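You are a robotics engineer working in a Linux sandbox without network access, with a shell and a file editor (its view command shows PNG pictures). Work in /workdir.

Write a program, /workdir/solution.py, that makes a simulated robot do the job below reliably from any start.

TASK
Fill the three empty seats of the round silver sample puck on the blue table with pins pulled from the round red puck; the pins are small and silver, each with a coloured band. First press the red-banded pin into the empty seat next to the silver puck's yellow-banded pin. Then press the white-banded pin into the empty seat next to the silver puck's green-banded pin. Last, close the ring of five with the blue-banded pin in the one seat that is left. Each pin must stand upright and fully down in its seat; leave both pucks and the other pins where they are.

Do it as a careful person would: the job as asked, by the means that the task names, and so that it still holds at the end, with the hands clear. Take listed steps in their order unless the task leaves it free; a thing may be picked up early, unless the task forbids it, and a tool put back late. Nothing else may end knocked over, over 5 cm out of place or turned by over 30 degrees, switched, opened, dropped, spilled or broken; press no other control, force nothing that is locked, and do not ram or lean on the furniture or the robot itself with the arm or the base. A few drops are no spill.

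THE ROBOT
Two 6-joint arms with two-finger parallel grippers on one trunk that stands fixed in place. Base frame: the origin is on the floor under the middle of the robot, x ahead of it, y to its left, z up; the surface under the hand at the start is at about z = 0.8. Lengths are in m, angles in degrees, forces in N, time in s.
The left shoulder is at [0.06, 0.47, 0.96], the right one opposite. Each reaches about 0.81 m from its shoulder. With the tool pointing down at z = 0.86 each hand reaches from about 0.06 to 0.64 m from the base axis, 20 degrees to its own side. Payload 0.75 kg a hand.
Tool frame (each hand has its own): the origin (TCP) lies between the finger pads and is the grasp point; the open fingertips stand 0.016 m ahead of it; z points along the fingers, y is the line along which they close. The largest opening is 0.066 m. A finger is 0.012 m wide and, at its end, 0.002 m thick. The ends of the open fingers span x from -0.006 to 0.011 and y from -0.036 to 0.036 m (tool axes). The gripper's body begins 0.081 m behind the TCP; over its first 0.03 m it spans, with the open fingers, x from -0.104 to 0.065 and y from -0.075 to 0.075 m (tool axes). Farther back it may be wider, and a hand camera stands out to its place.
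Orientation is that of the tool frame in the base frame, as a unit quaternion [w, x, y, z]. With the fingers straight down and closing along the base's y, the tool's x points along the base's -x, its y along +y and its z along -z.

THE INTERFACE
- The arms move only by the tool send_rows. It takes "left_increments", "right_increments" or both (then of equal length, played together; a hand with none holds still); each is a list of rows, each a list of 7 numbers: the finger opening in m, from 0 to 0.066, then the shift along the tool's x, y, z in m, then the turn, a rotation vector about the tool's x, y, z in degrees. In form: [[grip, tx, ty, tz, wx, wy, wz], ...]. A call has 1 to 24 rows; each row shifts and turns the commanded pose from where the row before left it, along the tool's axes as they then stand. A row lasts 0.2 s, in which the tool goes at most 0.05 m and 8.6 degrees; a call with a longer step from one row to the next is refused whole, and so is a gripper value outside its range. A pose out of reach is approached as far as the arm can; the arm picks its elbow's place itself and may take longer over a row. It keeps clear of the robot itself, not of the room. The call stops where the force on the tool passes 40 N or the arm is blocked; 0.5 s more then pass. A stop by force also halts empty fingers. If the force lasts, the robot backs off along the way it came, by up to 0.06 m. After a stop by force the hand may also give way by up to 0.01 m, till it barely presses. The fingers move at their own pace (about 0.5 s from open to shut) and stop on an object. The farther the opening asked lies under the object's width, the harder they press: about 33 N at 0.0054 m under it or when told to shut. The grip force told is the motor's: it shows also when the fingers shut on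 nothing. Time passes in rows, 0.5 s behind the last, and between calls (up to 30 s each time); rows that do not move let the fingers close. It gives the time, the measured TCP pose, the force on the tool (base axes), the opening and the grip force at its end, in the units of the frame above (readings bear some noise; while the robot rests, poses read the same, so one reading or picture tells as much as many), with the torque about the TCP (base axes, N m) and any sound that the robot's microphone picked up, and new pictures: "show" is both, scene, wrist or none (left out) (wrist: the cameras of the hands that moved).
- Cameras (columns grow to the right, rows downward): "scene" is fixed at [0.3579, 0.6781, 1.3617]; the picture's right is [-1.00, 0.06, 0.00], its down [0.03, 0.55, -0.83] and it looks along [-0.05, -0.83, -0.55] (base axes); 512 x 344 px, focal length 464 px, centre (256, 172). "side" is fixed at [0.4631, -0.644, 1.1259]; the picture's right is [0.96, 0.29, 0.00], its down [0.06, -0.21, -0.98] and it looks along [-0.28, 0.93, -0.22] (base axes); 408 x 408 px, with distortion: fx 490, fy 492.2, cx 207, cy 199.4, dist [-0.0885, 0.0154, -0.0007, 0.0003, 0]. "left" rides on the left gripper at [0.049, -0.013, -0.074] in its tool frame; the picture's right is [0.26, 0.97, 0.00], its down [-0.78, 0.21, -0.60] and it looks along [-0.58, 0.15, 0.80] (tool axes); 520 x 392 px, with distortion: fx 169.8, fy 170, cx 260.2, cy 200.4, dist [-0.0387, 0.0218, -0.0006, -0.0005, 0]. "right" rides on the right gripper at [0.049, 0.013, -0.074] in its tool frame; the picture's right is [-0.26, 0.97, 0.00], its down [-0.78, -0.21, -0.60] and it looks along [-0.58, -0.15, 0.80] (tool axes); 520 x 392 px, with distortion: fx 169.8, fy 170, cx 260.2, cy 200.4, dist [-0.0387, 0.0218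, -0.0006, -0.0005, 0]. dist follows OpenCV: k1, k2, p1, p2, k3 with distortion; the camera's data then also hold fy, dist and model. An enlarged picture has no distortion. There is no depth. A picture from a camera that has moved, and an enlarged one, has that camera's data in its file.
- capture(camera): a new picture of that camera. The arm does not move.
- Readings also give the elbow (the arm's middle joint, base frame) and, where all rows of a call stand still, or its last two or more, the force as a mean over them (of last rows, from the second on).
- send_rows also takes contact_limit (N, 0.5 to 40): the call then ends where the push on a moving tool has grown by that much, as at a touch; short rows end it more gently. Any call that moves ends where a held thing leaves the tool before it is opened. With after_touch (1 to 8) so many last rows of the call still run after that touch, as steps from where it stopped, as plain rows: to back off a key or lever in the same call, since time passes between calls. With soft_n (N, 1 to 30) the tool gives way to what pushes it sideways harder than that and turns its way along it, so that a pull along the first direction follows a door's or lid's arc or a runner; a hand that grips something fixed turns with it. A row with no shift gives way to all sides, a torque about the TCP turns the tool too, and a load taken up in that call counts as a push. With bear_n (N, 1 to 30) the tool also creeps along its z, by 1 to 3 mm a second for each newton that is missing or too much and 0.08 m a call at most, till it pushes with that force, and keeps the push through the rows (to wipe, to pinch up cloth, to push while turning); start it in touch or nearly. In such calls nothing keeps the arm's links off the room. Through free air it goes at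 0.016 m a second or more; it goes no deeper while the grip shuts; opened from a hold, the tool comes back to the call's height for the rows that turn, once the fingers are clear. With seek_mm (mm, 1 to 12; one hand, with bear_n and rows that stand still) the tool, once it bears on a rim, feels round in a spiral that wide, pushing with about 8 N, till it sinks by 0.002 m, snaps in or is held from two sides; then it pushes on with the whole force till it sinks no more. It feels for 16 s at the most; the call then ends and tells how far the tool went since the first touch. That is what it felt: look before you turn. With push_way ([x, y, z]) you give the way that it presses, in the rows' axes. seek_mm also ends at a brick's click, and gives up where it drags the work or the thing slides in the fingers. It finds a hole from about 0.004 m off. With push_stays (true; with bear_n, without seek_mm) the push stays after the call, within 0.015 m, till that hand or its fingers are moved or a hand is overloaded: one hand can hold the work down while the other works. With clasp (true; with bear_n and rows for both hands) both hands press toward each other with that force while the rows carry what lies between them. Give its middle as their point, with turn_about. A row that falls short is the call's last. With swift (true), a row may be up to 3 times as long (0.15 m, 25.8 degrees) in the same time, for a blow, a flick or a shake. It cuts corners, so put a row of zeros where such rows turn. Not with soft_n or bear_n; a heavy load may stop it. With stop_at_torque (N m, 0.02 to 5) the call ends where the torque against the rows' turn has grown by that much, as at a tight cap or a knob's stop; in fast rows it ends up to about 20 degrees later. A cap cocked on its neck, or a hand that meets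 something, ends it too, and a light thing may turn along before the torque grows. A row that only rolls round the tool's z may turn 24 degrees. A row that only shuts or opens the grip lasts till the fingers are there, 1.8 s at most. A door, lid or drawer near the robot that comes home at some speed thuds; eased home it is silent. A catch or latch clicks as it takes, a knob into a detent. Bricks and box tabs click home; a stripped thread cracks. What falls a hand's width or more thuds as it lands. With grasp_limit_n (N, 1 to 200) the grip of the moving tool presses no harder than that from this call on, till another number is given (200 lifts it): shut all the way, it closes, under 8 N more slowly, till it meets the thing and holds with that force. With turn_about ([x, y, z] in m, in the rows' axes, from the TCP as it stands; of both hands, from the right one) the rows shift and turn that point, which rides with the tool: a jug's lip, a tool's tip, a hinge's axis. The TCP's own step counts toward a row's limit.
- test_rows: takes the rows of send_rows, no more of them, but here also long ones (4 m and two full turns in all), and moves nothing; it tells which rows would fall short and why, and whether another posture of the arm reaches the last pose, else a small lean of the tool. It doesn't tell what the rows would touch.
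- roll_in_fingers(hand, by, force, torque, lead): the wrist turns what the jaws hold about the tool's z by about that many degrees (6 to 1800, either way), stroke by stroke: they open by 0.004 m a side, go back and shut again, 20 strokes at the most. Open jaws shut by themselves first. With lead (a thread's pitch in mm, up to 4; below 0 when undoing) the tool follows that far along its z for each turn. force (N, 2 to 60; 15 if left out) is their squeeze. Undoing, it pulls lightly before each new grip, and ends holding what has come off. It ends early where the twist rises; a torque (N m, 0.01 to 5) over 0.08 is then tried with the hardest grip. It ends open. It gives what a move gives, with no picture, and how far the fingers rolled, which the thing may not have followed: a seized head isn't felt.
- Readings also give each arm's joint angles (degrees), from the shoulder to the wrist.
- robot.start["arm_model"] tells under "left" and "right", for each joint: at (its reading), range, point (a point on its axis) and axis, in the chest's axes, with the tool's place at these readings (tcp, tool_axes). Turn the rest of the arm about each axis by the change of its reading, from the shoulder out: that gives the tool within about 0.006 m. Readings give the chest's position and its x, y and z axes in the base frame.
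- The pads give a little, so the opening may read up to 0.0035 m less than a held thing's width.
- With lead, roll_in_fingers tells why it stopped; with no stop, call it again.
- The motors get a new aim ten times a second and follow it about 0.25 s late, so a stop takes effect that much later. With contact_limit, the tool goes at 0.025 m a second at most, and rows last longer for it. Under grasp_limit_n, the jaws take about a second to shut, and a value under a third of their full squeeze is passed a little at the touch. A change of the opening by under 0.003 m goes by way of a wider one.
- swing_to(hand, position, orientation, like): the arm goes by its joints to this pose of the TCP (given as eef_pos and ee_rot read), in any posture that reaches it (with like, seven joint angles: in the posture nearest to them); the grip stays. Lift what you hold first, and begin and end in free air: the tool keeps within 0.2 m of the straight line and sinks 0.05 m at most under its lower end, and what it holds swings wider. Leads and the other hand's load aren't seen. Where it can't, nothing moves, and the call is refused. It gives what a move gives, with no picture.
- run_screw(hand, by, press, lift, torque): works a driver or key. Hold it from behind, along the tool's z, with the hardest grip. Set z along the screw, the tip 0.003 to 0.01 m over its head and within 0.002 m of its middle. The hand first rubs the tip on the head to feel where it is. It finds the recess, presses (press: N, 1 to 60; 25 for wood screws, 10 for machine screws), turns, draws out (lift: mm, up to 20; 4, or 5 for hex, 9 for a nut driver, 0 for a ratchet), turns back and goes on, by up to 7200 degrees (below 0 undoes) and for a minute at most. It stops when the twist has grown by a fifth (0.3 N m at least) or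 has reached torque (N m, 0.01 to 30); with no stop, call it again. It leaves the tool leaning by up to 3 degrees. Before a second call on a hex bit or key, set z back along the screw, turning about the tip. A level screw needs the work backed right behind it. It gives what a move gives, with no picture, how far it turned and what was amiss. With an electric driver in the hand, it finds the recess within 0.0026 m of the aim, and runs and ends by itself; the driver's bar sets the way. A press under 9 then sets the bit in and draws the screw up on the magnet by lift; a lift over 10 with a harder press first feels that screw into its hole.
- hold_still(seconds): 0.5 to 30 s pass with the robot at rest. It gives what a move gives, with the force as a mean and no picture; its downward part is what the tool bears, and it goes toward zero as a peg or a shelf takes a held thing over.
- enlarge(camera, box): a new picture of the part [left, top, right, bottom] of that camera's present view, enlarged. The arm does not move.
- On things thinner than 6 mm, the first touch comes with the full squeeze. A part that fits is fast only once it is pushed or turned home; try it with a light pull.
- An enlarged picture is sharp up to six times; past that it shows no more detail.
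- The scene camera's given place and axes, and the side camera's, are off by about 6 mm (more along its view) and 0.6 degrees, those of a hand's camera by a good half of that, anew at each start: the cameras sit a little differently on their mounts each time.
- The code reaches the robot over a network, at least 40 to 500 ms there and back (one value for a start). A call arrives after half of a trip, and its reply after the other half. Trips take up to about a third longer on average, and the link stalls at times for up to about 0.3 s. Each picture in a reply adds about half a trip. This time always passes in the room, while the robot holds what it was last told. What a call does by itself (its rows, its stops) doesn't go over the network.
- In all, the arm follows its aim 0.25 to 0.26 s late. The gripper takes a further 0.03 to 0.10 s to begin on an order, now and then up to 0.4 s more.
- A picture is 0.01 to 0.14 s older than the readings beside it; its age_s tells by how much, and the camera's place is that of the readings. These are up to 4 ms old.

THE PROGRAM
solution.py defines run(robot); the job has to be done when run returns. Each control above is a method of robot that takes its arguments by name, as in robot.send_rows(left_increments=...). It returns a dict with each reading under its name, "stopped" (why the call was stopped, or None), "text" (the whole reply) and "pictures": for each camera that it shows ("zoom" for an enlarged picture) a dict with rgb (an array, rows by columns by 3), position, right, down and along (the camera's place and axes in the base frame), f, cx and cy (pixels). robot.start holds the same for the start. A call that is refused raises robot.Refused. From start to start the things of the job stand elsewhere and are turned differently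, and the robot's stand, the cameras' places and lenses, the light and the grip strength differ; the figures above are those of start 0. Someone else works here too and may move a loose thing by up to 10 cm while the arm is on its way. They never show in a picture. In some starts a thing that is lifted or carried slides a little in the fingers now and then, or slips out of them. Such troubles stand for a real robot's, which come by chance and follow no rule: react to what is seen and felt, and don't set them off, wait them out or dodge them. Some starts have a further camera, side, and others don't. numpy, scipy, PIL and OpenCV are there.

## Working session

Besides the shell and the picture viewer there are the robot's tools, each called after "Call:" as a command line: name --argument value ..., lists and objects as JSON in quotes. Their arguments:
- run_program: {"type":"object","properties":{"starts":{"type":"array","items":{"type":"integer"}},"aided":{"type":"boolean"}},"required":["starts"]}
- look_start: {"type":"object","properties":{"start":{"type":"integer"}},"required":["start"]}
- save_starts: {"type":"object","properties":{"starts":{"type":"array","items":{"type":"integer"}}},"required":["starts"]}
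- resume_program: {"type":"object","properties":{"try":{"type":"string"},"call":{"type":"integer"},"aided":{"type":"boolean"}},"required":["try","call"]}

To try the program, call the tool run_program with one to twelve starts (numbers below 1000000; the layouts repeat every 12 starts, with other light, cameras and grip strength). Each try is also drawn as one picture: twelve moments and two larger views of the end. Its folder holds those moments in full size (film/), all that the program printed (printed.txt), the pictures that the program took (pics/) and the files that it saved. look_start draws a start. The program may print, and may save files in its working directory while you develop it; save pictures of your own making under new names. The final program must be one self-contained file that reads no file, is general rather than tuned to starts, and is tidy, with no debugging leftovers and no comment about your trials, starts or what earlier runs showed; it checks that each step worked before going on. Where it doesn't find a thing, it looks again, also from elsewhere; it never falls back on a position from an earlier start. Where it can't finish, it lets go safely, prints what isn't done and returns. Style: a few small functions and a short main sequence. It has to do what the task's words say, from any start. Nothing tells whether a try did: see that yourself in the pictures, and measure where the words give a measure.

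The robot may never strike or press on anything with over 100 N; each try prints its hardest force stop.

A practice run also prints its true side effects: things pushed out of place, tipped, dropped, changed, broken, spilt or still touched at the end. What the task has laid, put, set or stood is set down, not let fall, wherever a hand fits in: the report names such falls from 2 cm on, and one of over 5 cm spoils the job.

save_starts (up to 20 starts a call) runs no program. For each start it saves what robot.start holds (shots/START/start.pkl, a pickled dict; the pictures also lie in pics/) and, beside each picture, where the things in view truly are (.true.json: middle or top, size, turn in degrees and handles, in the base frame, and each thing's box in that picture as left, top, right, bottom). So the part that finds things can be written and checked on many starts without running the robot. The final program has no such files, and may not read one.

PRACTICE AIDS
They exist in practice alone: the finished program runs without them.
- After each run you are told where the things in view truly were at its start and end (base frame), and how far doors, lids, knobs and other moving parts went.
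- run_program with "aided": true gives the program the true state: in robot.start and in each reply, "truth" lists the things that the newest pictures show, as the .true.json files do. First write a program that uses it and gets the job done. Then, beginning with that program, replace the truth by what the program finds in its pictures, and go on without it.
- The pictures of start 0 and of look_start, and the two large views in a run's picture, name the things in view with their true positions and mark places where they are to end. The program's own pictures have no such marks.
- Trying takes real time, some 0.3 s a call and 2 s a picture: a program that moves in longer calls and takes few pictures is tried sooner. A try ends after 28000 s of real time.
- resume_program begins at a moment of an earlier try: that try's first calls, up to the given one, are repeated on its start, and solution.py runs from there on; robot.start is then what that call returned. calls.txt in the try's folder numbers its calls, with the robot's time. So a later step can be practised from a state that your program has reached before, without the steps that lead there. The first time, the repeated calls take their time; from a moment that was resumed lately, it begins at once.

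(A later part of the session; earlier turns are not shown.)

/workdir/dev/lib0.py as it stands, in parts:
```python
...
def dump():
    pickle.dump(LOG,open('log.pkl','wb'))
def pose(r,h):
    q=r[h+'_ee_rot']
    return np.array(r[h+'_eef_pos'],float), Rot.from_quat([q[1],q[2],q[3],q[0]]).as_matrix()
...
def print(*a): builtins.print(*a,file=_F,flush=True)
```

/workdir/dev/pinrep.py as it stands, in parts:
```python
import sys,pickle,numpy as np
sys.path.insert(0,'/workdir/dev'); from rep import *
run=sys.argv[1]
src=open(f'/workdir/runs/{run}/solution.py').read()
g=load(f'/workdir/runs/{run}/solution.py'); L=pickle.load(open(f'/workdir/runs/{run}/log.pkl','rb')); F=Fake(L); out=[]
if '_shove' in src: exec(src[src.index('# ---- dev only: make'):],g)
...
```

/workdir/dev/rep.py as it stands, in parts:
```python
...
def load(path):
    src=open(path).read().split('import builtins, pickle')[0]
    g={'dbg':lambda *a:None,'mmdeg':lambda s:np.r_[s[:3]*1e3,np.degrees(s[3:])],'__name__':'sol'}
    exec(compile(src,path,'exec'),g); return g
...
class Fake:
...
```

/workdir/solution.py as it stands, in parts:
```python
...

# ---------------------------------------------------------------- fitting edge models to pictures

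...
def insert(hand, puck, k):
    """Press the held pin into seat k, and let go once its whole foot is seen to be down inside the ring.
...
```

Call:
run_program --starts '[96,97,98,99,52,53,45,46,47,57]' --aided true

```text
start 96: the program ran to its end; ended at 257 s after 114 calls; force stops 0; side effects: none; picture: runs/031_start96/film.png
truly, at the start (base frame, m): red sample pin middle [0.37, -0.071, 0.831], turned -90.0 degrees; seat of the silver sample puck top [0.456, 0.213, 0.822], turned -90.0 degrees; white sample pin middle [0.35, -0.056, 0.831], turned -90.0 degrees; seat of the silver sample puck top [0.424, 0.19, 0.822], turned -90.0 degrees; blue sample pin middle [0.39, -0.056, 0.831], turned -90.0 degrees; seat of the silver sample puck top [0.432, 0.213, 0.822], turned -90.0 degrees; yellow sample pin middle [0.358, -0.033, 0.831], turned -90.0 degrees; green sample pin middle [0.382, -0.033, 0.831], turned -90.0 degrees; red sample puck middle [0.37, -0.05, 0.812], turned -90.0 degrees; green sample pin middle [0.444, 0.175, 0.831], turned -90.0 degrees; yellow sample pin middle [0.464, 0.19, 0.831], turned -90.0 degrees; silver sample puck middle [0.444, 0.196, 0.812], turned -90.0 degrees; tool head middle [0.655, -0.204, 0.825], turned 147.0 degrees; spray bottle trigger middle [0.447, 0.154, 0.661], turned to -0.0 degrees (shut 0.0, open 20.0)
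truly, at the end (base frame, m): red sample pin middle [0.456, 0.213, 0.831], turned -64.0 degrees; seat of the silver sample puck top [0.456, 0.213, 0.822], turned -90.0 degrees; white sample pin middle [0.352, -0.056, 0.831], turned -93.0 degrees; seat of the silver sample puck top [0.424, 0.19, 0.822], turned -90.0 degrees; blue sample pin middle [0.392, -0.058, 0.831], turned -96.0 degrees; seat of the silver sample puck top [0.432, 0.213, 0.822], turned -90.0 degrees; silver sample puck middle [0.444, 0.196, 0.812], turned -90.0 degrees; green sample pin middle [0.444, 0.175, 0.831], turned -90.0 degrees; yellow sample pin middle [0.464, 0.19, 0.831], turned -90.0 degrees; x-ray lamp middle [0.614, -0.5, 0.885], turned -90.0 degrees; right shutter lamp middle [0.599, -0.576, 0.885], turned -90.0 degrees; left shutter lamp middle [0.652, -0.423, 0.885], turned -90.0 degrees; cream cable tag middle [0.418, -0.754, 0.834], turned to -0.0 degrees (shut -70.0, open 70.0); yellow cable tag middle [0.431, -0.748, 0.825], turned to 0.0 degrees (shut -70.0, open 70.0)
truly, parts that move: spray bottle trigger turns from 0 (shut) to 20 (open) degrees: -0 at the start, -0 to -0 on the way, -0 at the end; cream cable tag turns from -70 (shut) to 70 (open) degrees: -0 at the start, -0 to -0 on the way, -0 at the end; x-ray start button slides from 0 (shut) to 3 (open) mm: -0 at the start, -0 to -0 on the way, -0 at the end; x-ray off button slides from 0 (shut) to 3 (open) mm: -0 at the start, -0 to -0 on the way, -0 at the end; left shutter button slides from 0 (shut) to 3 (open) mm: -0 at the start, -0 to -0 on the way, -0 at the end; table top drawer slides from 0 (shut) to 340 (open) mm: 0 at the start, 0 to 0 on the way, 0 at the end; scan button slides from 0 (shut) to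 3 (open) mm: -0 at the start, -0 to -0 on the way, -0 at the end; yellow cable tag turns from -70 (shut) to 70 (open) degrees: 0 at the start, 0 to 0 on the way, 0 at the end

start 97: the program ran to its end; ended at 294 s after 137 calls; force stops 0; side effects: puck a pin red was not pressed home; puck a pin white was not pressed home; puck a pin blue was not pressed home; picture: runs/031_start97/film.png
truly, at the start (base frame, m): red sample pin middle [0.485, -0.082, 0.831], turned -90.0 degrees; seat of the silver sample puck top [0.559, 0.055, 0.822], turned -23.0 degrees; white sample pin middle [0.465, -0.068, 0.831], turned -90.0 degrees; seat of the silver sample puck top [0.568, 0.016, 0.822], turned -23.0 degrees; blue sample pin middle [0.505, -0.068, 0.831], turned -90.0 degrees; seat of the silver sample puck top [0.55, 0.032, 0.822], turned -23.0 degrees; yellow sample pin middle [0.473, -0.044, 0.831], turned -90.0 degrees; red sample puck middle [0.485, -0.061, 0.812], turned -90.0 degrees; green sample pin middle [0.497, -0.044, 0.831], turned -90.0 degrees; silver sample puck middle [0.57, 0.037, 0.812], turned -23.0 degrees; green sample pin middle [0.589, 0.029, 0.831], turned -23.0 degrees; yellow sample pin middle [0.584, 0.053, 0.831], turned -23.0 degrees; tool head middle [0.705, -0.254, 0.825], turned 147.0 degrees
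truly, at the end (base frame, m): red sample pin middle [0.56, 0.05, 0.834], turned -119.0 degrees; seat of the silver sample puck top [0.559, 0.055, 0.822], turned -23.0 degrees; white sample pin middle [0.573, -0.001, 0.805], turned 117.0 degrees; seat of the silver sample puck top [0.568, 0.016, 0.822], turned -23.0 degrees; blue sample pin middle [0.55, 0.032, 0.831], turned -76.0 degrees; seat of the silver sample puck top [0.55, 0.032, 0.822], turned -23.0 degrees; x-ray lamp middle [0.663, -0.55, 0.885], turned -90.0 degrees
truly, parts that move: x-ray off button slides from 0 (shut) to 3 (open) mm: -0 at the start, -0 to -0 on the way, -0 at the end; left shutter button slides from 0 (shut) to 3 (open) mm: -0 at the start, -0 to -0 on the way, -0 at the end; x-ray start button slides from 0 (shut) to 3 (open) mm: -0 at the start, -0 to -0 on the way, -0 at the end; right shutter button slides from 0 (shut) to 3 (open) mm: -0 at the start, -0 to -0 on the way, -0 at the end; scan button slides from 0 (shut) to 3 (open) mm: -0 at the start, -0 to -0 on the way, -0 at the end

start 98: the program ran to its end; ended at 276 s after 116 calls; force stops 0; side effects: puck a pin red was not pressed home; picture: runs/031_start98/film.png
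truly, at the start (base frame, m): red sample pin middle [0.385, -0.163, 0.831], turned -90.0 degrees; seat of the silver sample puck top [0.401, 0.146, 0.822], turned -127.0 degrees; white sample pin middle [0.365, -0.149, 0.831], turned -90.0 degrees; seat of the silver sample puck top [0.361, 0.147, 0.822], turned -127.0 degrees; blue sample pin middle [0.405, -0.149, 0.831], turned -90.0 degrees; seat of the silver sample puck top [0.381, 0.161, 0.822], turned -127.0 degrees; green sample pin middle [0.368, 0.123, 0.831], turned -127.0 degrees; yellow sample pin middle [0.393, 0.123, 0.831], turned -127.0 degrees; silver sample puck middle [0.381, 0.14, 0.812], turned -127.0 degrees; yellow sample pin middle [0.373, -0.125, 0.831], turned -90.0 degrees; green sample pin middle [0.397, -0.125, 0.831], turned -90.0 degrees; red sample puck middle [0.385, -0.142, 0.812], turned -90.0 degrees; tool head middle [0.605, -0.254, 0.825], turned 147.0 degrees; x-ray off button middle [0.738, 0.12, 0.863], slid to -0.0 (shut 0.0, open 0.003); x-ray start button middle [0.738, 0.21, 0.863], slid to -0.0 (shut 0.0, open 0.003); left shutter button middle [0.738, 0.03, 0.863], slid to -0.0 (shut 0.0, open 0.003)
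truly, at the end (base frame, m): red sample pin middle [0.32, -0.176, 0.805], turned -41.0 degrees; seat of the silver sample puck top [0.401, 0.146, 0.822], turned -127.0 degrees; white sample pin middle [0.365, -0.142, 0.831], turned -100.0 degrees; seat of the silver sample puck top [0.361, 0.147, 0.822], turned -127.0 degrees; blue sample pin middle [0.379, 0.153, 0.834], turned -109.0 degrees; seat of the silver sample puck top [0.381, 0.161, 0.822], turned -127.0 degrees; left shutter lamp middle [0.602, -0.473, 0.885], turned -90.0 degrees; right shutter lamp middle [0.549, -0.626, 0.885], turned -90.0 degrees; red sample puck middle [0.387, -0.14, 0.812], turned -101.0 degrees; green sample pin middle [0.368, 0.123, 0.831], turned -127.0 degrees; silver sample puck middle [0.381, 0.14, 0.812], turned -127.0 degrees; yellow sample pin middle [0.378, -0.121, 0.831], turned -101.0 degrees; green sample pin middle [0.402, -0.125, 0.831], turned -101.0 degrees; yellow sample pin middle [0.393, 0.123, 0.831], turned -127.0 degrees; left mirror knob middle [0.69, -0.488, 1.039], turned to 0.0 degrees (shut -150.0, open 150.0)
truly, parts that move: x-ray off button slides from 0 (shut) to 3 (open) mm: -0 at the start, -0 to -0 on the way, -0 at the end; x-ray start button slides from 0 (shut) to 3 (open) mm: -0 at the start, -0 to -0 on the way, -0 at the end; left shutter button slides from 0 (shut) to 3 (open) mm: -0 at the start, -0 to -0 on the way, -0 at the end; right shutter button slides from 0 (shut) to 3 (open) mm: -0 at the start, -0 to -0 on the way, -0 at the end; table top drawer slides from 0 (shut) to 340 (open) mm: 0 at the start, 0 to 0 on the way, 0 at the end; scan button slides from 0 (shut) to 3 (open) mm: -0 at the start, -0 to -0 on the way, -0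 at the end; cold stream switch turns from 0 (shut) to 90 (open) degrees: 90 at the start, 90 to 90 on the way, 90 at the end; left mirror knob turns from -150 (shut) to 150 (open) degrees: 0 at the start, 0 to 0 on the way, 0 at the end

start 99: the program ran to its end; ended at 311 s after 125 calls; force stops 0; side effects: puck a pin white was not pressed home; picture: runs/031_start99/film.png
truly, at the start (base frame, m): red sample pin middle [0.385, -0.32, 0.831], turned -90.0 degrees; seat of the silver sample puck top [0.532, -0.059, 0.822], turned -94.0 degrees; white sample pin middle [0.365, -0.305, 0.831], turned -90.0 degrees; seat of the silver sample puck top [0.498, -0.08, 0.822], turned -94.0 degrees; blue sample pin middle [0.405, -0.305, 0.831], turned -90.0 degrees; seat of the silver sample puck top [0.507, -0.057, 0.822], turned -94.0 degrees; yellow sample pin middle [0.373, -0.282, 0.831], turned -90.0 degrees; green sample pin middle [0.397, -0.282, 0.831], turned -90.0 degrees; red sample puck middle [0.385, -0.299, 0.812], turned -90.0 degrees; green sample pin middle [0.516, -0.096, 0.831], turned -94.0 degrees; silver sample puck middle [0.518, -0.075, 0.812], turned -94.0 degrees; yellow sample pin middle [0.537, -0.083, 0.831], turned -94.0 degrees; left shutter lamp middle [0.602, -0.523, 0.885], turned -90.0 degrees; tool head middle [0.605, -0.304, 0.825], turned 147.0 degrees; x-ray lamp middle [0.564, -0.6, 0.885], turned -90.0 degrees
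truly, at the end (base frame, m): red sample pin middle [0.383, -0.318, 0.831], turned -92.0 degrees; seat of the silver sample puck top [0.532, -0.059, 0.822], turned -94.0 degrees; white sample pin middle [0.33, -0.199, 0.805], turned 166.0 degrees; seat of the silver sample puck top [0.498, -0.08, 0.822], turned -94.0 degrees; blue sample pin middle [0.509, -0.056, 0.834], turned -72.0 degrees; seat of the silver sample puck top [0.507, -0.057, 0.822], turned -94.0 degrees; yellow sample pin middle [0.371, -0.28, 0.831], turned -90.0 degrees; green sample pin middle [0.396, -0.28, 0.831], turned -90.0 degrees; red sample puck middle [0.383, -0.297, 0.812], turned -90.0 degrees; x-ray lamp middle [0.564, -0.6, 0.885], turned -90.0 degrees; left shutter lamp middle [0.602, -0.523, 0.885], turned -90.0 degrees; right shutter lamp middle [0.549, -0.676, 0.885], turned -90.0 degrees; left mirror knob middle [0.69, -0.537, 1.039], turned to 0.0 degrees (shut -150.0, open 150.0); tool head middle [0.605, -0.304, 0.825], turned 147.0 degrees
truly, parts that move: right shutter button slides from 0 (shut) to 3 (open) mm: -0 at the start, -0 to -0 on the way, -0 at the end; scan button slides from 0 (shut) to 3 (open) mm: -0 at the start, -0 to -0 on the way, -0 at the end; left shutter button slides from 0 (shut) to 3 (open) mm: -0 at the start, -0 to -0 on the way, -0 at the end; x-ray off button slides from 0 (shut) to 3 (open) mm: -0 at the start, -0 to -0 on the way, -0 at the end; left mirror knob turns from -150 (shut) to 150 (open) degrees: 0 at the start, 0 to 0 on the way, 0 at the end

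start 52: the program ran to its end; ended at 315 s after 127 calls; force stops 0; side effects: none; picture: runs/031_start52/film.png
truly, at the start (base frame, m): red sample pin middle [0.435, 0.046, 0.831], turned -90.0 degrees; seat of the silver sample puck top [0.4, 0.173, 0.822], turned 26.0 degrees; white sample pin middle [0.415, 0.061, 0.831], turned -90.0 degrees; seat of the silver sample puck top [0.435, 0.154, 0.822], turned 26.0 degrees; blue sample pin middle [0.455, 0.061, 0.831], turned -90.0 degrees; seat of the silver sample puck top [0.411, 0.151, 0.822], turned 26.0 degrees; yellow sample pin middle [0.418, 0.19, 0.831], turned 26.0 degrees; yellow sample pin middle [0.423, 0.084, 0.831], turned -90.0 degrees; red sample puck middle [0.435, 0.067, 0.812], turned -90.0 degrees; green sample pin middle [0.44, 0.178, 0.831], turned 26.0 degrees; green sample pin middle [0.447, 0.084, 0.831], turned -90.0 degrees; silver sample puck middle [0.421, 0.169, 0.812], turned 26.0 degrees; tool head middle [0.655, -0.254, 0.825], turned 147.0 degrees
truly, at the end (base frame, m): red sample pin middle [0.444, 0.038, 0.831], turned -79.0 degrees; seat of the silver sample puck top [0.4, 0.173, 0.822], turned 26.0 degrees; white sample pin middle [0.423, 0.051, 0.831], turned -81.0 degrees; seat of the silver sample puck top [0.435, 0.154, 0.822], turned 26.0 degrees; blue sample pin middle [0.462, 0.055, 0.831], turned -82.0 degrees; seat of the silver sample puck top [0.411, 0.151, 0.822], turned 26.0 degrees; yellow sample pin middle [0.418, 0.19, 0.831], turned 26.0 degrees; green sample pin middle [0.44, 0.178, 0.831], turned 26.0 degrees; silver sample puck middle [0.421, 0.169, 0.812], turned 26.0 degrees; x-ray lamp middle [0.614, -0.55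, 0.885], turned -90.0 degrees; left shutter lamp middle [0.652, -0.473, 0.885], turned -90.0 degrees; right shutter lamp middle [0.599, -0.626, 0.885], turned -90.0 degrees
truly, parts that move: table top drawer slides from 0 (shut) to 340 (open) mm: 0 at the start, 0 to 0 on the way, 0 at the end; x-ray start button slides from 0 (shut) to 3 (open) mm: -0 at the start, -0 to -0 on the way, -0 at the end; x-ray off button slides from 0 (shut) to 3 (open) mm: -0 at the start, -0 to -0 on the way, -0 at the end; left shutter button slides from 0 (shut) to 3 (open) mm: -0 at the start, -0 to -0 on the way, -0 at the end; right shutter button slides from 0 (shut) to 3 (open) mm: -0 at the start, -0 to -0 on the way, -0 at the end

start 53: the program ran to its end; ended at 280 s after 112 calls; force stops 0; side effects: puck a pin blue was not pressed home; picture: runs/031_start53/film.png
truly, at the start (base frame, m): red sample pin middle [0.485, 0.033, 0.831], turned -90.0 degrees; seat of the silver sample puck top [0.483, 0.245, 0.822], turned 100.0 degrees; white sample pin middle [0.465, 0.047, 0.831], turned -90.0 degrees; seat of the silver sample puck top [0.511, 0.274, 0.822], turned 100.0 degrees; blue sample pin middle [0.505, 0.047, 0.831], turned -90.0 degrees; seat of the silver sample puck top [0.507, 0.249, 0.822], turned 100.0 degrees; green sample pin middle [0.489, 0.285, 0.831], turned 100.0 degrees; yellow sample pin middle [0.471, 0.267, 0.831], turned 100.0 degrees; cream cable tag middle [0.468, -0.804, 0.834], turned to -0.0 degrees (shut -70.0, open 70.0); silver sample puck middle [0.492, 0.264, 0.812], turned 100.0 degrees; right shutter lamp middle [0.649, -0.626, 0.885], turned -90.0 degrees; x-ray lamp middle [0.663, -0.55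, 0.885], turned -90.0 degrees; spot lamp lead middle [0.649, -0.741, 0.883]; round disc middle [0.479, -0.968, 1.023], turned -90.0 degrees; ring lid middle [0.479, -0.968, 1.005], turned -90.0 degrees; small spot lamp middle [0.698, -0.766, 0.943], turned -90.0 degrees
truly, at the end (base frame, m): red sample pin middle [0.484, 0.032, 0.831], turned -93.0 degrees; seat of the silver sample puck top [0.483, 0.245, 0.822], turned 100.0 degrees; white sample pin middle [0.465, 0.048, 0.831], turned -94.0 degrees; seat of the silver sample puck top [0.511, 0.274, 0.822], turned 100.0 degrees; blue sample pin middle [0.508, 0.25, 0.828], turned -113.0 degrees; seat of the silver sample puck top [0.507, 0.249, 0.822], turned 100.0 degrees; yellow sample pin middle [0.471, 0.267, 0.831], turned 100.0 degrees; green sample pin middle [0.489, 0.285, 0.831], turned 100.0 degrees; silver sample puck middle [0.492, 0.264, 0.812], turned 100.0 degrees; x-ray lamp middle [0.663, -0.55, 0.885], turned -90.0 degrees
truly, parts that move: cream cable tag turns from -70 (shut) to 70 (open) degrees: -0 at the start, -0 to -0 on the way, -0 at the end; table top drawer slides from 0 (shut) to 340 (open) mm: 0 at the start, 0 to 0 on the way, 0 at the end; x-ray start button slides from 0 (shut) to 3 (open) mm: -0 at the start, -0 to -0 on the way, -0 at the end; x-ray off button slides from 0 (shut) to 3 (open) mm: -0 at the start, -0 to -0 on the way, -0 at the end; left shutter button slides from 0 (shut) to 3 (open) mm: -0 at the start, -0 to -0 on the way, -0 at the end; right shutter button slides from 0 (shut) to 3 (open) mm: -0 at the start, -0 to -0 on the way, -0 at the end

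start 45: the program ran to its end; ended at 267 s after 131 calls; force stops 0; side effects: puck a pin blue was not pressed home; puck a pin white was not pressed home; picture: runs/031_start45/film.png
truly, at the start (base frame, m): red sample pin middle [0.385, -0.301, 0.831], turned -90.0 degrees; seat of the silver sample puck top [0.451, -0.194, 0.822], turned -174.0 degrees; white sample pin middle [0.365, -0.286, 0.831], turned -90.0 degrees; seat of the silver sample puck top [0.424, -0.164, 0.822], turned -174.0 degrees; blue sample pin middle [0.405, -0.286, 0.831], turned -90.0 degrees; seat of the silver sample puck top [0.449, -0.169, 0.822], turned -174.0 degrees; green sample pin middle [0.412, -0.185, 0.831], turned -174.0 degrees; yellow sample pin middle [0.373, -0.263, 0.831], turned -90.0 degrees; green sample pin middle [0.397, -0.263, 0.831], turned -90.0 degrees; red sample puck middle [0.385, -0.28, 0.812], turned -90.0 degrees; silver sample puck middle [0.433, -0.183, 0.812], turned -174.0 degrees; yellow sample pin middle [0.429, -0.204, 0.831], turned -174.0 degrees; x-ray lamp middle [0.564, -0.55, 0.885], turned -90.0 degrees; left shutter lamp middle [0.602, -0.473, 0.885], turned -90.0 degrees; tool head middle [0.605, -0.254, 0.825], turned 147.0 degrees; left mirror knob middle [0.69, -0.487, 1.039], turned to 0.0 degrees (shut -150.0, open 150.0)
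truly, at the end (base frame, m): red sample pin middle [0.38, -0.305, 0.831], turned -106.0 degrees; seat of the silver sample puck top [0.451, -0.193, 0.822], turned -174.0 degrees; white sample pin middle [0.42, -0.166, 0.834], turned -82.0 degrees; seat of the silver sample puck top [0.424, -0.164, 0.822], turned -174.0 degrees; blue sample pin middle [0.441, -0.164, 0.834], turned -78.0 degrees; seat of the silver sample puck top [0.449, -0.169, 0.822], turned -174.0 degrees; yellow sample pin middle [0.373, -0.265, 0.831], turned -98.0 degrees; red sample puck middle [0.383, -0.284, 0.812], turned -98.0 degrees; green sample pin middle [0.397, -0.269, 0.831], turned -98.0 degrees; yellow sample pin middle [0.429, -0.204, 0.831], turned -174.0 degrees; green sample pin middle [0.412, -0.185, 0.831], turned -174.0 degrees; left shutter lamp middle [0.602, -0.473, 0.885], turned -90.0 degrees; right shutter lamp middle [0.549, -0.626, 0.885], turned -90.0 degrees; silver sample puck middle [0.433, -0.183, 0.812], turned -174.0 degrees; left mirror knob middle [0.69, -0.487, 1.039], turned to 0.0 degrees (shut -150.0, open 150.0)
truly, parts that move: left mirror knob turns from -150 (shut) to 150 (open) degrees: 0 at the start, 0 to 0 on the way, 0 at the end; scan button slides from 0 (shut) to 3 (open) mm: -0 at the start, -0 to -0 on the way, -0 at the end; right shutter button slides from 0 (shut) to 3 (open) mm: -0 at the start, -0 to -0 on the way, -0 at the end; voltage dial turns from 0 (shut) to 270 (open) degrees: 270 at the start, 270 to 270 on the way, 270 at the end; left shutter button slides from 0 (shut) to 3 (open) mm: -0 at the start, -0 to -0 on the way, -0 at the end

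start 46: the program ran to its end; ended at 258 s after 97 calls; force stops 0; side effects: none; picture: runs/031_start46/film.png
truly, at the start (base frame, m): red sample pin middle [0.457, -0.121, 0.831], turned -90.0 degrees; seat of the silver sample puck top [0.397, 0.057, 0.822], turned 126.0 degrees; white sample pin middle [0.437, -0.106, 0.831], turned -90.0 degrees; seat of the silver sample puck top [0.409, 0.095, 0.822], turned 126.0 degrees; blue sample pin middle [0.477, -0.106, 0.831], turned -90.0 degrees; seat of the silver sample puck top [0.417, 0.071, 0.822], turned 126.0 degrees; yellow sample pin middle [0.377, 0.072, 0.831], turned 126.0 degrees; green sample pin middle [0.385, 0.095, 0.831], turned 126.0 degrees; yellow sample pin middle [0.445, -0.083, 0.831], turned -90.0 degrees; silver sample puck middle [0.397, 0.078, 0.812], turned 126.0 degrees; green sample pin middle [0.469, -0.083, 0.831], turned -90.0 degrees; red sample puck middle [0.457, -0.1, 0.812], turned -90.0 degrees; tool head middle [0.605, -0.254, 0.825], turned 147.0 degrees
truly, at the end (base frame, m): red sample pin middle [0.453, -0.1, 0.827], turned 172.0 degrees; seat of the silver sample puck top [0.397, 0.057, 0.822], turned 126.0 degrees; white sample pin middle [0.437, -0.104, 0.831], turned -87.0 degrees; seat of the silver sample puck top [0.409, 0.095, 0.822], turned 126.0 degrees; blue sample pin middle [0.478, -0.103, 0.831], turned -88.0 degrees; seat of the silver sample puck top [0.417, 0.071, 0.822], turned 126.0 degrees; x-ray lamp middle [0.564, -0.55, 0.885], turned -90.0 degrees; left shutter lamp middle [0.602, -0.473, 0.885], turned -90.0 degrees; right shutter lamp middle [0.549, -0.626, 0.885], turned -90.0 degrees; left mirror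 knob middle [0.69, -0.487, 1.039], turned to 0.0 degrees (shut -150.0, open 150.0); green sample pin middle [0.385, 0.095, 0.831], turned 126.0 degrees; yellow sample pin middle [0.377, 0.072, 0.831], turned 126.0 degrees
truly, parts that move: left shutter button slides from 0 (shut) to 3 (open) mm: -0 at the start, -0 to -0 on the way, -0 at the end; right shutter button slides from 0 (shut) to 3 (open) mm: -0 at the start, -0 to -0 on the way, -0 at the end; x-ray off button slides from 0 (shut) to 3 (open) mm: -0 at the start, -0 to -0 on the way, -0 at the end; scan button slides from 0 (shut) to 3 (open) mm: -0 at the start, -0 to -0 on the way, -0 at the end; x-ray start button slides from 0 (shut) to 3 (open) mm: -0 at the start, -0 to -0 on the way, -0 at the end; left mirror knob turns from -150 (shut) to 150 (open) degrees: 0 at the start, 0 to 0 on the way, 0 at the end

start 47: the program ran to its end; ended at 276 s after 117 calls; force stops 0; side effects: puck a pin red was not pressed home; picture: runs/031_start47/film.png
truly, at the start (base frame, m): red sample pin middle [0.435, -0.001, 0.831], turned -90.0 degrees; seat of the silver sample puck top [0.443, 0.224, 0.822], turned 22.0 degrees; white sample pin middle [0.415, 0.014, 0.831], turned -90.0 degrees; seat of the silver sample puck top [0.477, 0.203, 0.822], turned 22.0 degrees; blue sample pin middle [0.455, 0.014, 0.831], turned -90.0 degrees; seat of the silver sample puck top [0.452, 0.201, 0.822], turned 22.0 degrees; yellow sample pin middle [0.423, 0.037, 0.831], turned -90.0 degrees; red sample puck middle [0.435, 0.02, 0.812], turned -90.0 degrees; green sample pin middle [0.447, 0.037, 0.831], turned -90.0 degrees; yellow sample pin middle [0.461, 0.24, 0.831],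 turned 22.0 degrees; green sample pin middle [0.482, 0.227, 0.831], turned 22.0 degrees; silver sample puck middle [0.463, 0.219, 0.812], turned 22.0 degrees; tool head middle [0.655, -0.204, 0.825], turned 147.0 degrees; x-ray start button middle [0.788, 0.26, 0.863], slid to -0.0 (shut 0.0, open 0.003); table top drawer middle [0.486, 0.475, 0.646], slid to 0.0 (shut 0.0, open 0.34); notebook middle [0.75, 0.54, 0.806], turned -86.0 degrees
truly, at the end (base frame, m): red sample pin middle [0.418, -0.054, 0.809], turned -22.0 degrees; seat of the silver sample puck top [0.443, 0.224, 0.822], turned 22.0 degrees; white sample pin middle [0.417, 0.008, 0.831], turned -79.0 degrees; seat of the silver sample puck top [0.477, 0.203, 0.822], turned 22.0 degrees; blue sample pin middle [0.446, 0.202, 0.834], turned -66.0 degrees; seat of the silver sample puck top [0.452, 0.201, 0.822], turned 22.0 degrees; yellow sample pin middle [0.461, 0.24, 0.831], turned 22.0 degrees; green sample pin middle [0.482, 0.227, 0.831], turned 22.0 degrees; silver sample puck middle [0.463, 0.219, 0.812], turned 22.0 degrees; x-ray lamp middle [0.614, -0.5, 0.885], turned -90.0 degrees; right shutter lamp middle [0.599, -0.576, 0.885], turned -90.0 degrees; left shutter lamp middle [0.652, -0.423, 0.885], turned -90.0 degrees; cream cable tag middle [0.418, -0.754, 0.834], turned to -0.0 degrees (shut -70.0, open 70.0); yellow cable tag middle [0.431, -0.748, 0.825], turned to 0.0 degrees (shut -70.0, open 70.0)
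truly, parts that move: x-ray start button slides from 0 (shut) to 3 (open) mm: -0 at the start, -0 to -0 on the way, -0 at the end; table top drawer slides from 0 (shut) to 340 (open) mm: 0 at the start, 0 to 0 on the way, 0 at the end; spray bottle trigger turns from 0 (shut) to 20 (open) degrees: -0 at the start, -0 to -0 on the way, -0 at the end; x-ray off button slides from 0 (shut) to 3 (open) mm: -0 at the start, -0 to -0 on the way, -0 at the end; left shutter button slides from 0 (shut) to 3 (open) mm: -0 at the start, -0 to -0 on the way, -0 at the end; right shutter button slides from 0 (shut) to 3 (open) mm: -0 at the start, -0 to -0 on the way, -0 at the end; cream cable tag turns from -70 (shut) to 70 (open) degrees: -0 at the start, -0 to -0 on the way, -0 at the end; yellow cable tag turns from -70 (shut) to 70 (open) degrees: 0 at the start, 0 to 0 on the way, 0 at the end

start 57: the program ran to its end; ended at 310 s after 138 calls; force stops 0; side effects: none; picture: runs/031_start57/film.png
truly, at the start (base frame, m): red sample pin middle [0.385, -0.301, 0.831], turned -90.0 degrees; seat of the silver sample puck top [0.451, -0.194, 0.822], turned -174.0 degrees; white sample pin middle [0.365, -0.287, 0.831], turned -90.0 degrees; seat of the silver sample puck top [0.424, -0.164, 0.822], turned -174.0 degrees; blue sample pin middle [0.405, -0.287, 0.831], turned -90.0 degrees; seat of the silver sample puck top [0.449, -0.169, 0.822], turned -174.0 degrees; green sample pin middle [0.412, -0.185, 0.831], turned -174.0 degrees; yellow sample pin middle [0.429, -0.204, 0.831], turned -174.0 degrees; silver sample puck middle [0.433, -0.183, 0.812], turned -174.0 degrees; yellow sample pin middle [0.373, -0.263, 0.831], turned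 -90.0 degrees; green sample pin middle [0.397, -0.263, 0.831], turned -90.0 degrees; red sample puck middle [0.385, -0.28, 0.812], turned -90.0 degrees; left shutter lamp middle [0.602, -0.473, 0.885], turned -90.0 degrees; x-ray lamp middle [0.563, -0.55, 0.885], turned -90.0 degrees; left mirror knob middle [0.69, -0.488, 1.039], turned to 0.0 degrees (shut -150.0, open 150.0); right shutter lamp middle [0.549, -0.626, 0.885], turned -90.0 degrees
truly, at the end (base frame, m): red sample pin middle [0.452, -0.187, 0.827], turned 26.0 degrees; seat of the silver sample puck top [0.451, -0.194, 0.822], turned -174.0 degrees; white sample pin middle [0.425, -0.164, 0.831], turned -74.0 degrees; seat of the silver sample puck top [0.424, -0.164, 0.822], turned -174.0 degrees; blue sample pin middle [0.436, -0.185, 0.831], turned 76.0 degrees; seat of the silver sample puck top [0.449, -0.169, 0.822], turned -174.0 degrees; yellow sample pin middle [0.374, -0.262, 0.831], turned -91.0 degrees; red sample puck middle [0.386, -0.279, 0.812], turned -91.0 degrees; green sample pin middle [0.398, -0.262, 0.831], turned -91.0 degrees; yellow sample pin middle [0.429, -0.204, 0.831], turned -174.0 degrees; green sample pin middle [0.412, -0.185, 0.831], turned -174.0 degrees; left shutter lamp middle [0.602, -0.473, 0.885], turned -90.0 degrees; right shutter lamp middle [0.549, -0.626, 0.885], turned -90.0 degrees; silver sample puck middle [0.433, -0.183, 0.812], turned -174.0 degrees; left mirror knob middle [0.69, -0.488, 1.039], turned to 0.0 degrees (shut -150.0, open 150.0)
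truly, parts that move: left mirror knob turns from -150 (shut) to 150 (open) degrees: 0 at the start, 0 to 0 on the way, 0 at the end; scan button slides from 0 (shut) to 3 (open) mm: -0 at the start, -0 to -0 on the way, -0 at the end; right shutter button slides from 0 (shut) to 3 (open) mm: -0 at the start, -0 to -0 on the way, -0 at the end; spray bottle trigger turns from 0 (shut) to 20 (open) degrees: -0 at the start, -0 to -0 on the way, -0 at the end
```

```bash
cd /workdir; for r in runs/031*; do echo $r; grep -E "==|HIGH|HELD|Lost|DROPPED|pin q|Error" $r/out.txt | awk '/pin q/{match($0,/corner at \[[^]]*\]/); c=substr($0,RSTART+10,RLENGTH-10); if(n++==0||$0~/SLID/) printf " {%s%s}",c,($0~/SLID/?" SLID":""); next} /==/{n=0; printf "\n  %s %s",$3,$6; next} /HIGH/{next} {$1=""; printf "%s", $0}' ; echo; done
```

```text
runs/031_start45

  red 15 {[-1.19  0.01  3.92]} {[-3.27 -0.87  5.2 ] SLID} Lost the held pin is not made out DROPPED [([0.384, -0.301, 0.831], 0)] [[0.433, -0.183, 0.812]]
  white 15 {[ 1.09 -0.02  3.5 ]} HELD gently [-4.75 1.91 21.04] HELD firmly DROPPED [([0.42, -0.166, 0.834], 0)] [[0.433, -0.183, 0.812]]
  blue 18 {[-1.7   0.05  3.87]} HELD gently [-2.69 7.62 21.46] HELD firmly DROPPED [([0.441, -0.164, 0.834], 0)] [[0.433, -0.183, 0.812]]
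runs/031_start46

  red 24 {[-0.04 -0.54  0.03]} {[-0.34 -0.22  0.46] SLID} Lost the held pin is not made out DROPPED [([0.454, -0.102, 0.827], 99)] [[0.397, 0.078, 0.812]]
  white 30 {[ 0.83 -0.62  7.35]} {[ 0.78  1.56 -4.38] SLID} Lost the held pin is not made out DROPPED [([0.437, -0.106, 0.831], 0)] [[0.397, 0.078, 0.812]]
  blue 27 {[-2.11 -1.16  6.63]} Lost the held pin is not made out DROPPED [([0.478, -0.103, 0.831], 0)] [[0.397, 0.078, 0.812]]
runs/031_start47

  red 21 {[-4.14 -0.02  4.7 ]} Lost the held pin is not made out DROPPED [([0.418, -0.054, 0.809], 1)] [[0.463, 0.219, 0.812]]
  white 21 {[-3.54 -0.04  4.01]} {[-1.08  0.51  8.83] SLID} Lost the held pin is not made out DROPPED [([0.418, 0.008, 0.831], 0)] [[0.463, 0.219, 0.812]]
  blue 21 {[-0.53 -0.03  4.13]} HELD gently [-6.09 -2.11 21.89] HELD firmly DROPPED [([0.446, 0.202, 0.834], 0)] [[0.463, 0.219, 0.812]]
runs/031_start52

  red 21 {[-5.86  1.14  5.61]} {[7.9  2.32 9.67] SLID} {[19.68  5.89  9.02] SLID} {[21.41  4.25  9.2 ] SLID} Lost the held pin is not made out DROPPED [([0.439, 0.044, 0.831], 1)] [[0.421, 0.169, 0.812]]
  white 18 {[-3.06 -0.07  5.73]} {[7.81 0.24 7.68] SLID} {[16.86  3.49 -4.05] SLID} {[30.62  3.76  6.8 ] SLID} Lost the held pin is not made out DROPPED [([0.421, 0.055, 0.831], 0)] [[0.421, 0.169, 0.812]]
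  blue 21 {[-2.55  0.5   5.96]} Lost the held pin is not made out DROPPED [([0.462, 0.055, 0.831], 0)] [[0.421, 0.169, 0.812]]
runs/031_start53

  red 21 {[-1.01 -0.36  7.11]} Lost the held pin is not made out DROPPED [([0.485, 0.033, 0.831], 0)] [[0.492, 0.264, 0.812]]
  white 24 {[0.74 0.31 6.96]} {[ 4.   -0.66  6.57] SLID} Lost the held pin is not made out DROPPED [([0.465, 0.048, 0.831], 0)] [[0.492, 0.264, 0.812]]
  blue 24 {[-1.46 -0.04  4.31]} {[-1.98 -0.15  4.86] SLID} HELD gently [ 0.89 -2.45 35.68] HELD firmly DROPPED [([0.508, 0.25, 0.828], 108)] [[0.492, 0.264, 0.812]]
runs/031_start57

  red 15 {[-0.41 -0.02  3.55]} HELD gently [-0.84 -2.27 14.32] HELD firmly DROPPED [([0.452, -0.187, 0.827], 99)] [[0.433, -0.183, 0.812]]
  white 15 {[-1.27 -0.08  3.08]} HELD gently [ 1.13 -3.05 6.38] HELD firmly DROPPED [([0.425, -0.164, 0.831], 2)] [[0.433, -0.183, 0.812]]
  blue 18 {[-1.61  0.13  4.5 ]} HELD gently [ 1.4 2.7 35.42] HELD firmly DROPPED [([0.436, -0.185, 0.831], 1)] [[0.433, -0.183, 0.812]]
runs/031_start96

  red 21 {[-0.64 -0.07  5.15]} HELD gently [ 1.36 0.4 23.04] HELD firmly DROPPED [([0.456, 0.213, 0.831], 3)] [[0.444, 0.196, 0.812]]
  white 21 {[ 1.   -0.05  6.35]} {[-0.27 -1.85 -9.47] SLID} Lost the held pin is not made out DROPPED [([0.35, -0.056, 0.831], 0)] [[0.444, 0.196, 0.812]]
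  blue 21 {[-0.78 -0.25  7.07]} Lost the held pin is not made out DROPPED [([0.392, -0.058, 0.831], 0)] [[0.444, 0.196, 0.812]]
runs/031_start97

  red 42 {[-1.63 -0.16  4.4 ]} HELD gently [ 6.23 -2.1 24.83] HELD firmly DROPPED [([0.56, 0.05, 0.834], 0)] [[0.57, 0.037, 0.812]]
  white 36 {[-0.3  -0.25  5.17]} HELD gently [-2.39 2.01 14.02] HELD firmly DROPPED [([0.573, -0.001, 0.805], 99)] [[0.57, 0.037, 0.812]]
  blue 42 {[-2.76 -0.17  3.3 ]} HELD gently [-0.15 -0.24 35.82] HELD firmly DROPPED [([0.55, 0.032, 0.831], 0)] [[0.57, 0.037, 0.812]]
runs/031_start98

  red 42 {[-0.79  0.14  5.5 ]} {[-0.98  0.14  5.17] SLID} Lost the held pin is not made out DROPPED [([0.32, -0.176, 0.805], 99)] [[0.381, 0.14, 0.812]]
  white 39 {[-6.32  0.55  5.3 ]} {[-8.18  1.36 15.19] SLID} Lost the held pin is not made out DROPPED [([0.366, -0.143, 0.831], 0)] [[0.381, 0.14, 0.812]]
  blue 42 {[-1.54  0.06  3.26]} HELD gently [-6.93 -3.57 22.12] HELD firmly DROPPED [([0.379, 0.153, 0.834], 0)] [[0.381, 0.14, 0.812]]
runs/031_start99

  red 21 {[-3.25  0.15  7.  ]} {[-0.39 -2.28 13.21] SLID} Lost the held pin is not made out DROPPED [([0.386, -0.318, 0.831], 0)] [[0.518, -0.075, 0.812]]
  white 18 {[1.15 0.59 5.28]} {[1.99 0.16 5.09] SLID} HELD gently [ 0.33 -0.68 33.37] Lost the pin is not in the fingers DROPPED [([0.33, -0.199, 0.805], 99)] [[0.518, -0.075, 0.812]]
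  blue 18 {[-2.74  0.22  4.63]} HELD gently [-0.42 -0.62 16.53] HELD firmly DROPPED [([0.509, -0.056, 0.834], 11)] [[0.518, -0.075, 0.812]]
```

```bash
cd /workdir; python3 - <<'E'
import pickle,glob,numpy as np
rem={'97':'red white blue','98':'red','99':'white','53':'blue','45':'blue white','47':'red'}
for d in sorted(glob.glob('runs/031*')):
    L=pickle.load(open(d+'/log.pkl','rb'))
    for c in('red','white','blue'):
        seq=[]
        for i,(n,kw,r) in enumerate(L):
            if n=='send_rows':
                t=[t for t in r.get('truth',[]) if t['name']==c+' sample pin']
                h=[k for k in kw if 'incr' in k][0].split('_')[0]
                if t: seq.append((i,round(t[0]['centre'][2]*1e3),t[0]['tilt'],r[h+'_finger_gap'],t[0]['centre'][:2]))
        z=np.array([s[1] for s in seq])
        k=np.argmin(np.diff(z)*np.array([s[3]>.012 or s[3]<.005 for s in seq[1:]]))
        print(d[-2:],c,'REMARK' if c in rem.get(d[-2:],'') else '      ',seq[k],'->',seq[k+1],'end',seq[-1][1:3], 'max',z.max())
E
```

```text
45 red        (3, 831, 0, 0.0661, [0.385, -0.301]) -> (4, 831, 0, 0.0661, [0.385, -0.301]) end (831, 0) max 832
45 white REMARK (72, 853, 2, 0.0091, [0.42, -0.165]) -> (74, 834, 0, 0.016, [0.42, -0.166]) end (834, 0) max 881
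45 blue REMARK (116, 853, 2, 0.0091, [0.441, -0.164]) -> (118, 834, 0, 0.016, [0.441, -0.164]) end (834, 0) max 880
46 red        (3, 831, 0, 0.0662, [0.457, -0.121]) -> (4, 831, 0, 0.0659, [0.457, -0.121]) end (827, 99) max 875
46 white        (3, 831, 0, 0.0662, [0.437, -0.106]) -> (4, 831, 0, 0.0659, [0.437, -0.106]) end (831, 0) max 831
46 blue        (3, 831, 0, 0.0662, [0.477, -0.106]) -> (4, 831, 0, 0.0659, [0.477, -0.106]) end (831, 0) max 831
47 red REMARK (3, 831, 0, 0.0662, [0.435, -0.001]) -> (4, 831, 0, 0.0658, [0.435, -0.001]) end (809, 1) max 851
47 white        (3, 831, 0, 0.0662, [0.415, 0.014]) -> (4, 831, 0, 0.0658, [0.415, 0.014]) end (831, 0) max 832
47 blue        (102, 853, 1, 0.0091, [0.446, 0.202]) -> (104, 834, 0, 0.0163, [0.446, 0.202]) end (834, 0) max 879
52 red        (3, 831, 0, 0.066, [0.435, 0.046]) -> (4, 831, 0, 0.066, [0.435, 0.046]) end (831, 1) max 831
52 white        (3, 831, 0, 0.066, [0.415, 0.061]) -> (4, 831, 0, 0.066, [0.415, 0.061]) end (831, 0) max 831
52 blue        (3, 831, 0, 0.066, [0.455, 0.061]) -> (4, 831, 0, 0.066, [0.455, 0.061]) end (831, 0) max 831
53 red        (3, 831, 0, 0.0661, [0.485, 0.033]) -> (4, 831, 0, 0.0661, [0.485, 0.033]) end (831, 0) max 831
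53 white        (3, 831, 0, 0.0661, [0.465, 0.047]) -> (4, 831, 0, 0.0661, [0.465, 0.047]) end (831, 0) max 831
53 blue REMARK (97, 867, 7, 0.0093, [0.506, 0.246]) -> (99, 828, 108, 0.0162, [0.508, 0.25]) end (828, 108) max 879
57 red        (39, 846, 2, 0.0094, [0.451, -0.197]) -> (41, 827, 99, 0.0163, [0.452, -0.187]) end (827, 99) max 881
57 white        (81, 837, 9, 0.0093, [0.426, -0.168]) -> (83, 833, 18, 0.0161, [0.424, -0.163]) end (831, 2) max 879
57 blue        (123, 867, 5, 0.0092, [0.447, -0.167]) -> (125, 831, 1, 0.0161, [0.436, -0.185]) end (831, 1) max 880
96 red        (43, 853, 3, 0.0093, [0.458, 0.213]) -> (45, 831, 3, 0.0166, [0.456, 0.213]) end (831, 3) max 887
96 white        (3, 831, 0, 0.0661, [0.35, -0.056]) -> (4, 831, 0, 0.0661, [0.35, -0.056]) end (831, 0) max 831
96 blue        (3, 831, 0, 0.0661, [0.39, -0.056]) -> (4, 831, 0, 0.0661, [0.39, -0.056]) end (831, 0) max 831
97 red REMARK (39, 855, 3, 0.0091, [0.559, 0.05]) -> (41, 834, 0, 0.0164, [0.56, 0.05]) end (834, 0) max 875
97 white REMARK (81, 847, 1, 0.0092, [0.568, 0.018]) -> (83, 805, 99, 0.0164, [0.573, -0.001]) end (805, 99) max 877
97 blue REMARK (123, 867, 2, 0.0091, [0.55, 0.033]) -> (125, 831, 0, 0.0161, [0.55, 0.032]) end (831, 0) max 880
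98 red REMARK (3, 831, 0, 0.0657, [0.385, -0.163]) -> (4, 831, 0, 0.0659, [0.385, -0.163]) end (805, 99) max 859
98 white        (3, 831, 0, 0.0657, [0.365, -0.149]) -> (4, 831, 0, 0.0659, [0.365, -0.149]) end (831, 0) max 831
98 blue        (101, 852, 3, 0.0095, [0.38, 0.153]) -> (103, 834, 0, 0.0164, [0.379, 0.153]) end (834, 0) max 876
99 red        (3, 831, 0, 0.0656, [0.385, -0.32]) -> (4, 831, 0, 0.066, [0.385, -0.32]) end (831, 0) max 831
99 white REMARK (66, 865, 15, 0.0087, [0.496, -0.082]) -> (68, 805, 99, 0.0, [0.329, -0.198]) end (805, 99) max 883
99 blue        (110, 847, 1, 0.0093, [0.506, -0.058]) -> (112, 834, 11, 0.0162, [0.509, -0.056]) end (834, 11) max 881
```

```bash
cd /workdir; nproc; cat > dev/readrep.py <<'E'
import sys,pickle,os,numpy as np
sys.path.insert(0,'/workdir/dev'); from rep import *
run=sys.argv[1]
g=load(f'/workdir/runs/{run}/solution.py'); L=pickle.load(open(f'/workdir/runs/{run}/log.pkl','rb')); F=Fake(L); reads=[]
P=g['Puck']; oldr=P.read_pins
def rd(s,view):
    oldr(s,view); reads.append(dict(run=run,i=F.i,pic=L[F.i][2]['pictures']['zoom'],cam=view.pose.copy(),pose=s.pose.copy(),name=s.name,bands=list(s.bands),truth=L[F.i][2].get('truth')))
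P.read_pins=rd
try: g['run'](F)
except Exception as e: print(run,repr(e))
pickle.dump(reads,open(f'/workdir/data/surv_{run}.pkl','wb')); print(run,len(reads),F.i,len(L))
E
export OMP_NUM_THREADS=1; time (ls runs | grep -E '^(029|030)' | xargs -P $(nproc) -n1 timeout 550 python3 dev/readrep.py 2>&1 | grep -v -i "warn\|dbg\|Looking\|Not done" | tr '\n' ';')
```

```text
2
Still running in the background as job /tmp/bash_jobs.1000/96b99822622f (pid 8612).
```

```bash
cd /workdir; ls; wc -l src/*; cat /tmp/bash_jobs.1000/96b99822622f/rc; ls data | head -50
```

```text
data
dev
pics
runs
shots
solution.py
src
start0
tr.py
   96 src/a_head.py
  147 src/b_fit.py
   67 src/c_models.py
  139 src/d_arm.py
  167 src/e_see.py
  149 src/f_hand.py
   54 src/g_plan.py
  287 src/h_job.py
 1106 total
held_019_start34.pkl
held_019_start42.pkl
held_024_start55.pkl
held_028_start65.pkl
held_028_start66.pkl
pins_014_start4.pkl
pins_015_start0.pkl
pins_015_start11.pkl
pins_015_start19.pkl
pins_015_start3.pkl
pins_016_start20.pkl
pins_016_start21.pkl
pins_016_start22.pkl
pins_016_start23.pkl
pins_016_start24.pkl
pins_016_start25.pkl
pins_016_start26.pkl
pins_016_start27.pkl
pins_016_start28.pkl
pins_016_start29.pkl
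pins_016_start30.pkl
pins_016_start31.pkl
reads_014_start4.pkl
reads_015_start0.pkl
reads_015_start11.pkl
reads_015_start19.pkl
reads_015_start3.pkl
reads_016_start20.pkl
reads_016_start21.pkl
reads_016_start22.pkl
reads_016_start23.pkl
reads_016_start24.pkl
reads_016_start25.pkl
reads_016_start26.pkl
reads_016_start27.pkl
reads_016_start28.pkl
reads_016_start29.pkl
reads_016_start30.pkl
reads_016_start31.pkl
strays_023_start48.pkl
strays_026_start55.pkl
strays_026_start61.pkl
strays_026_start63.pkl
surv_029_start72.pkl
surv_029_start73.pkl
surv_029_start74.pklcat: /tmp/bash_jobs.1000/96b99822622f/rc: No such file or directory
```

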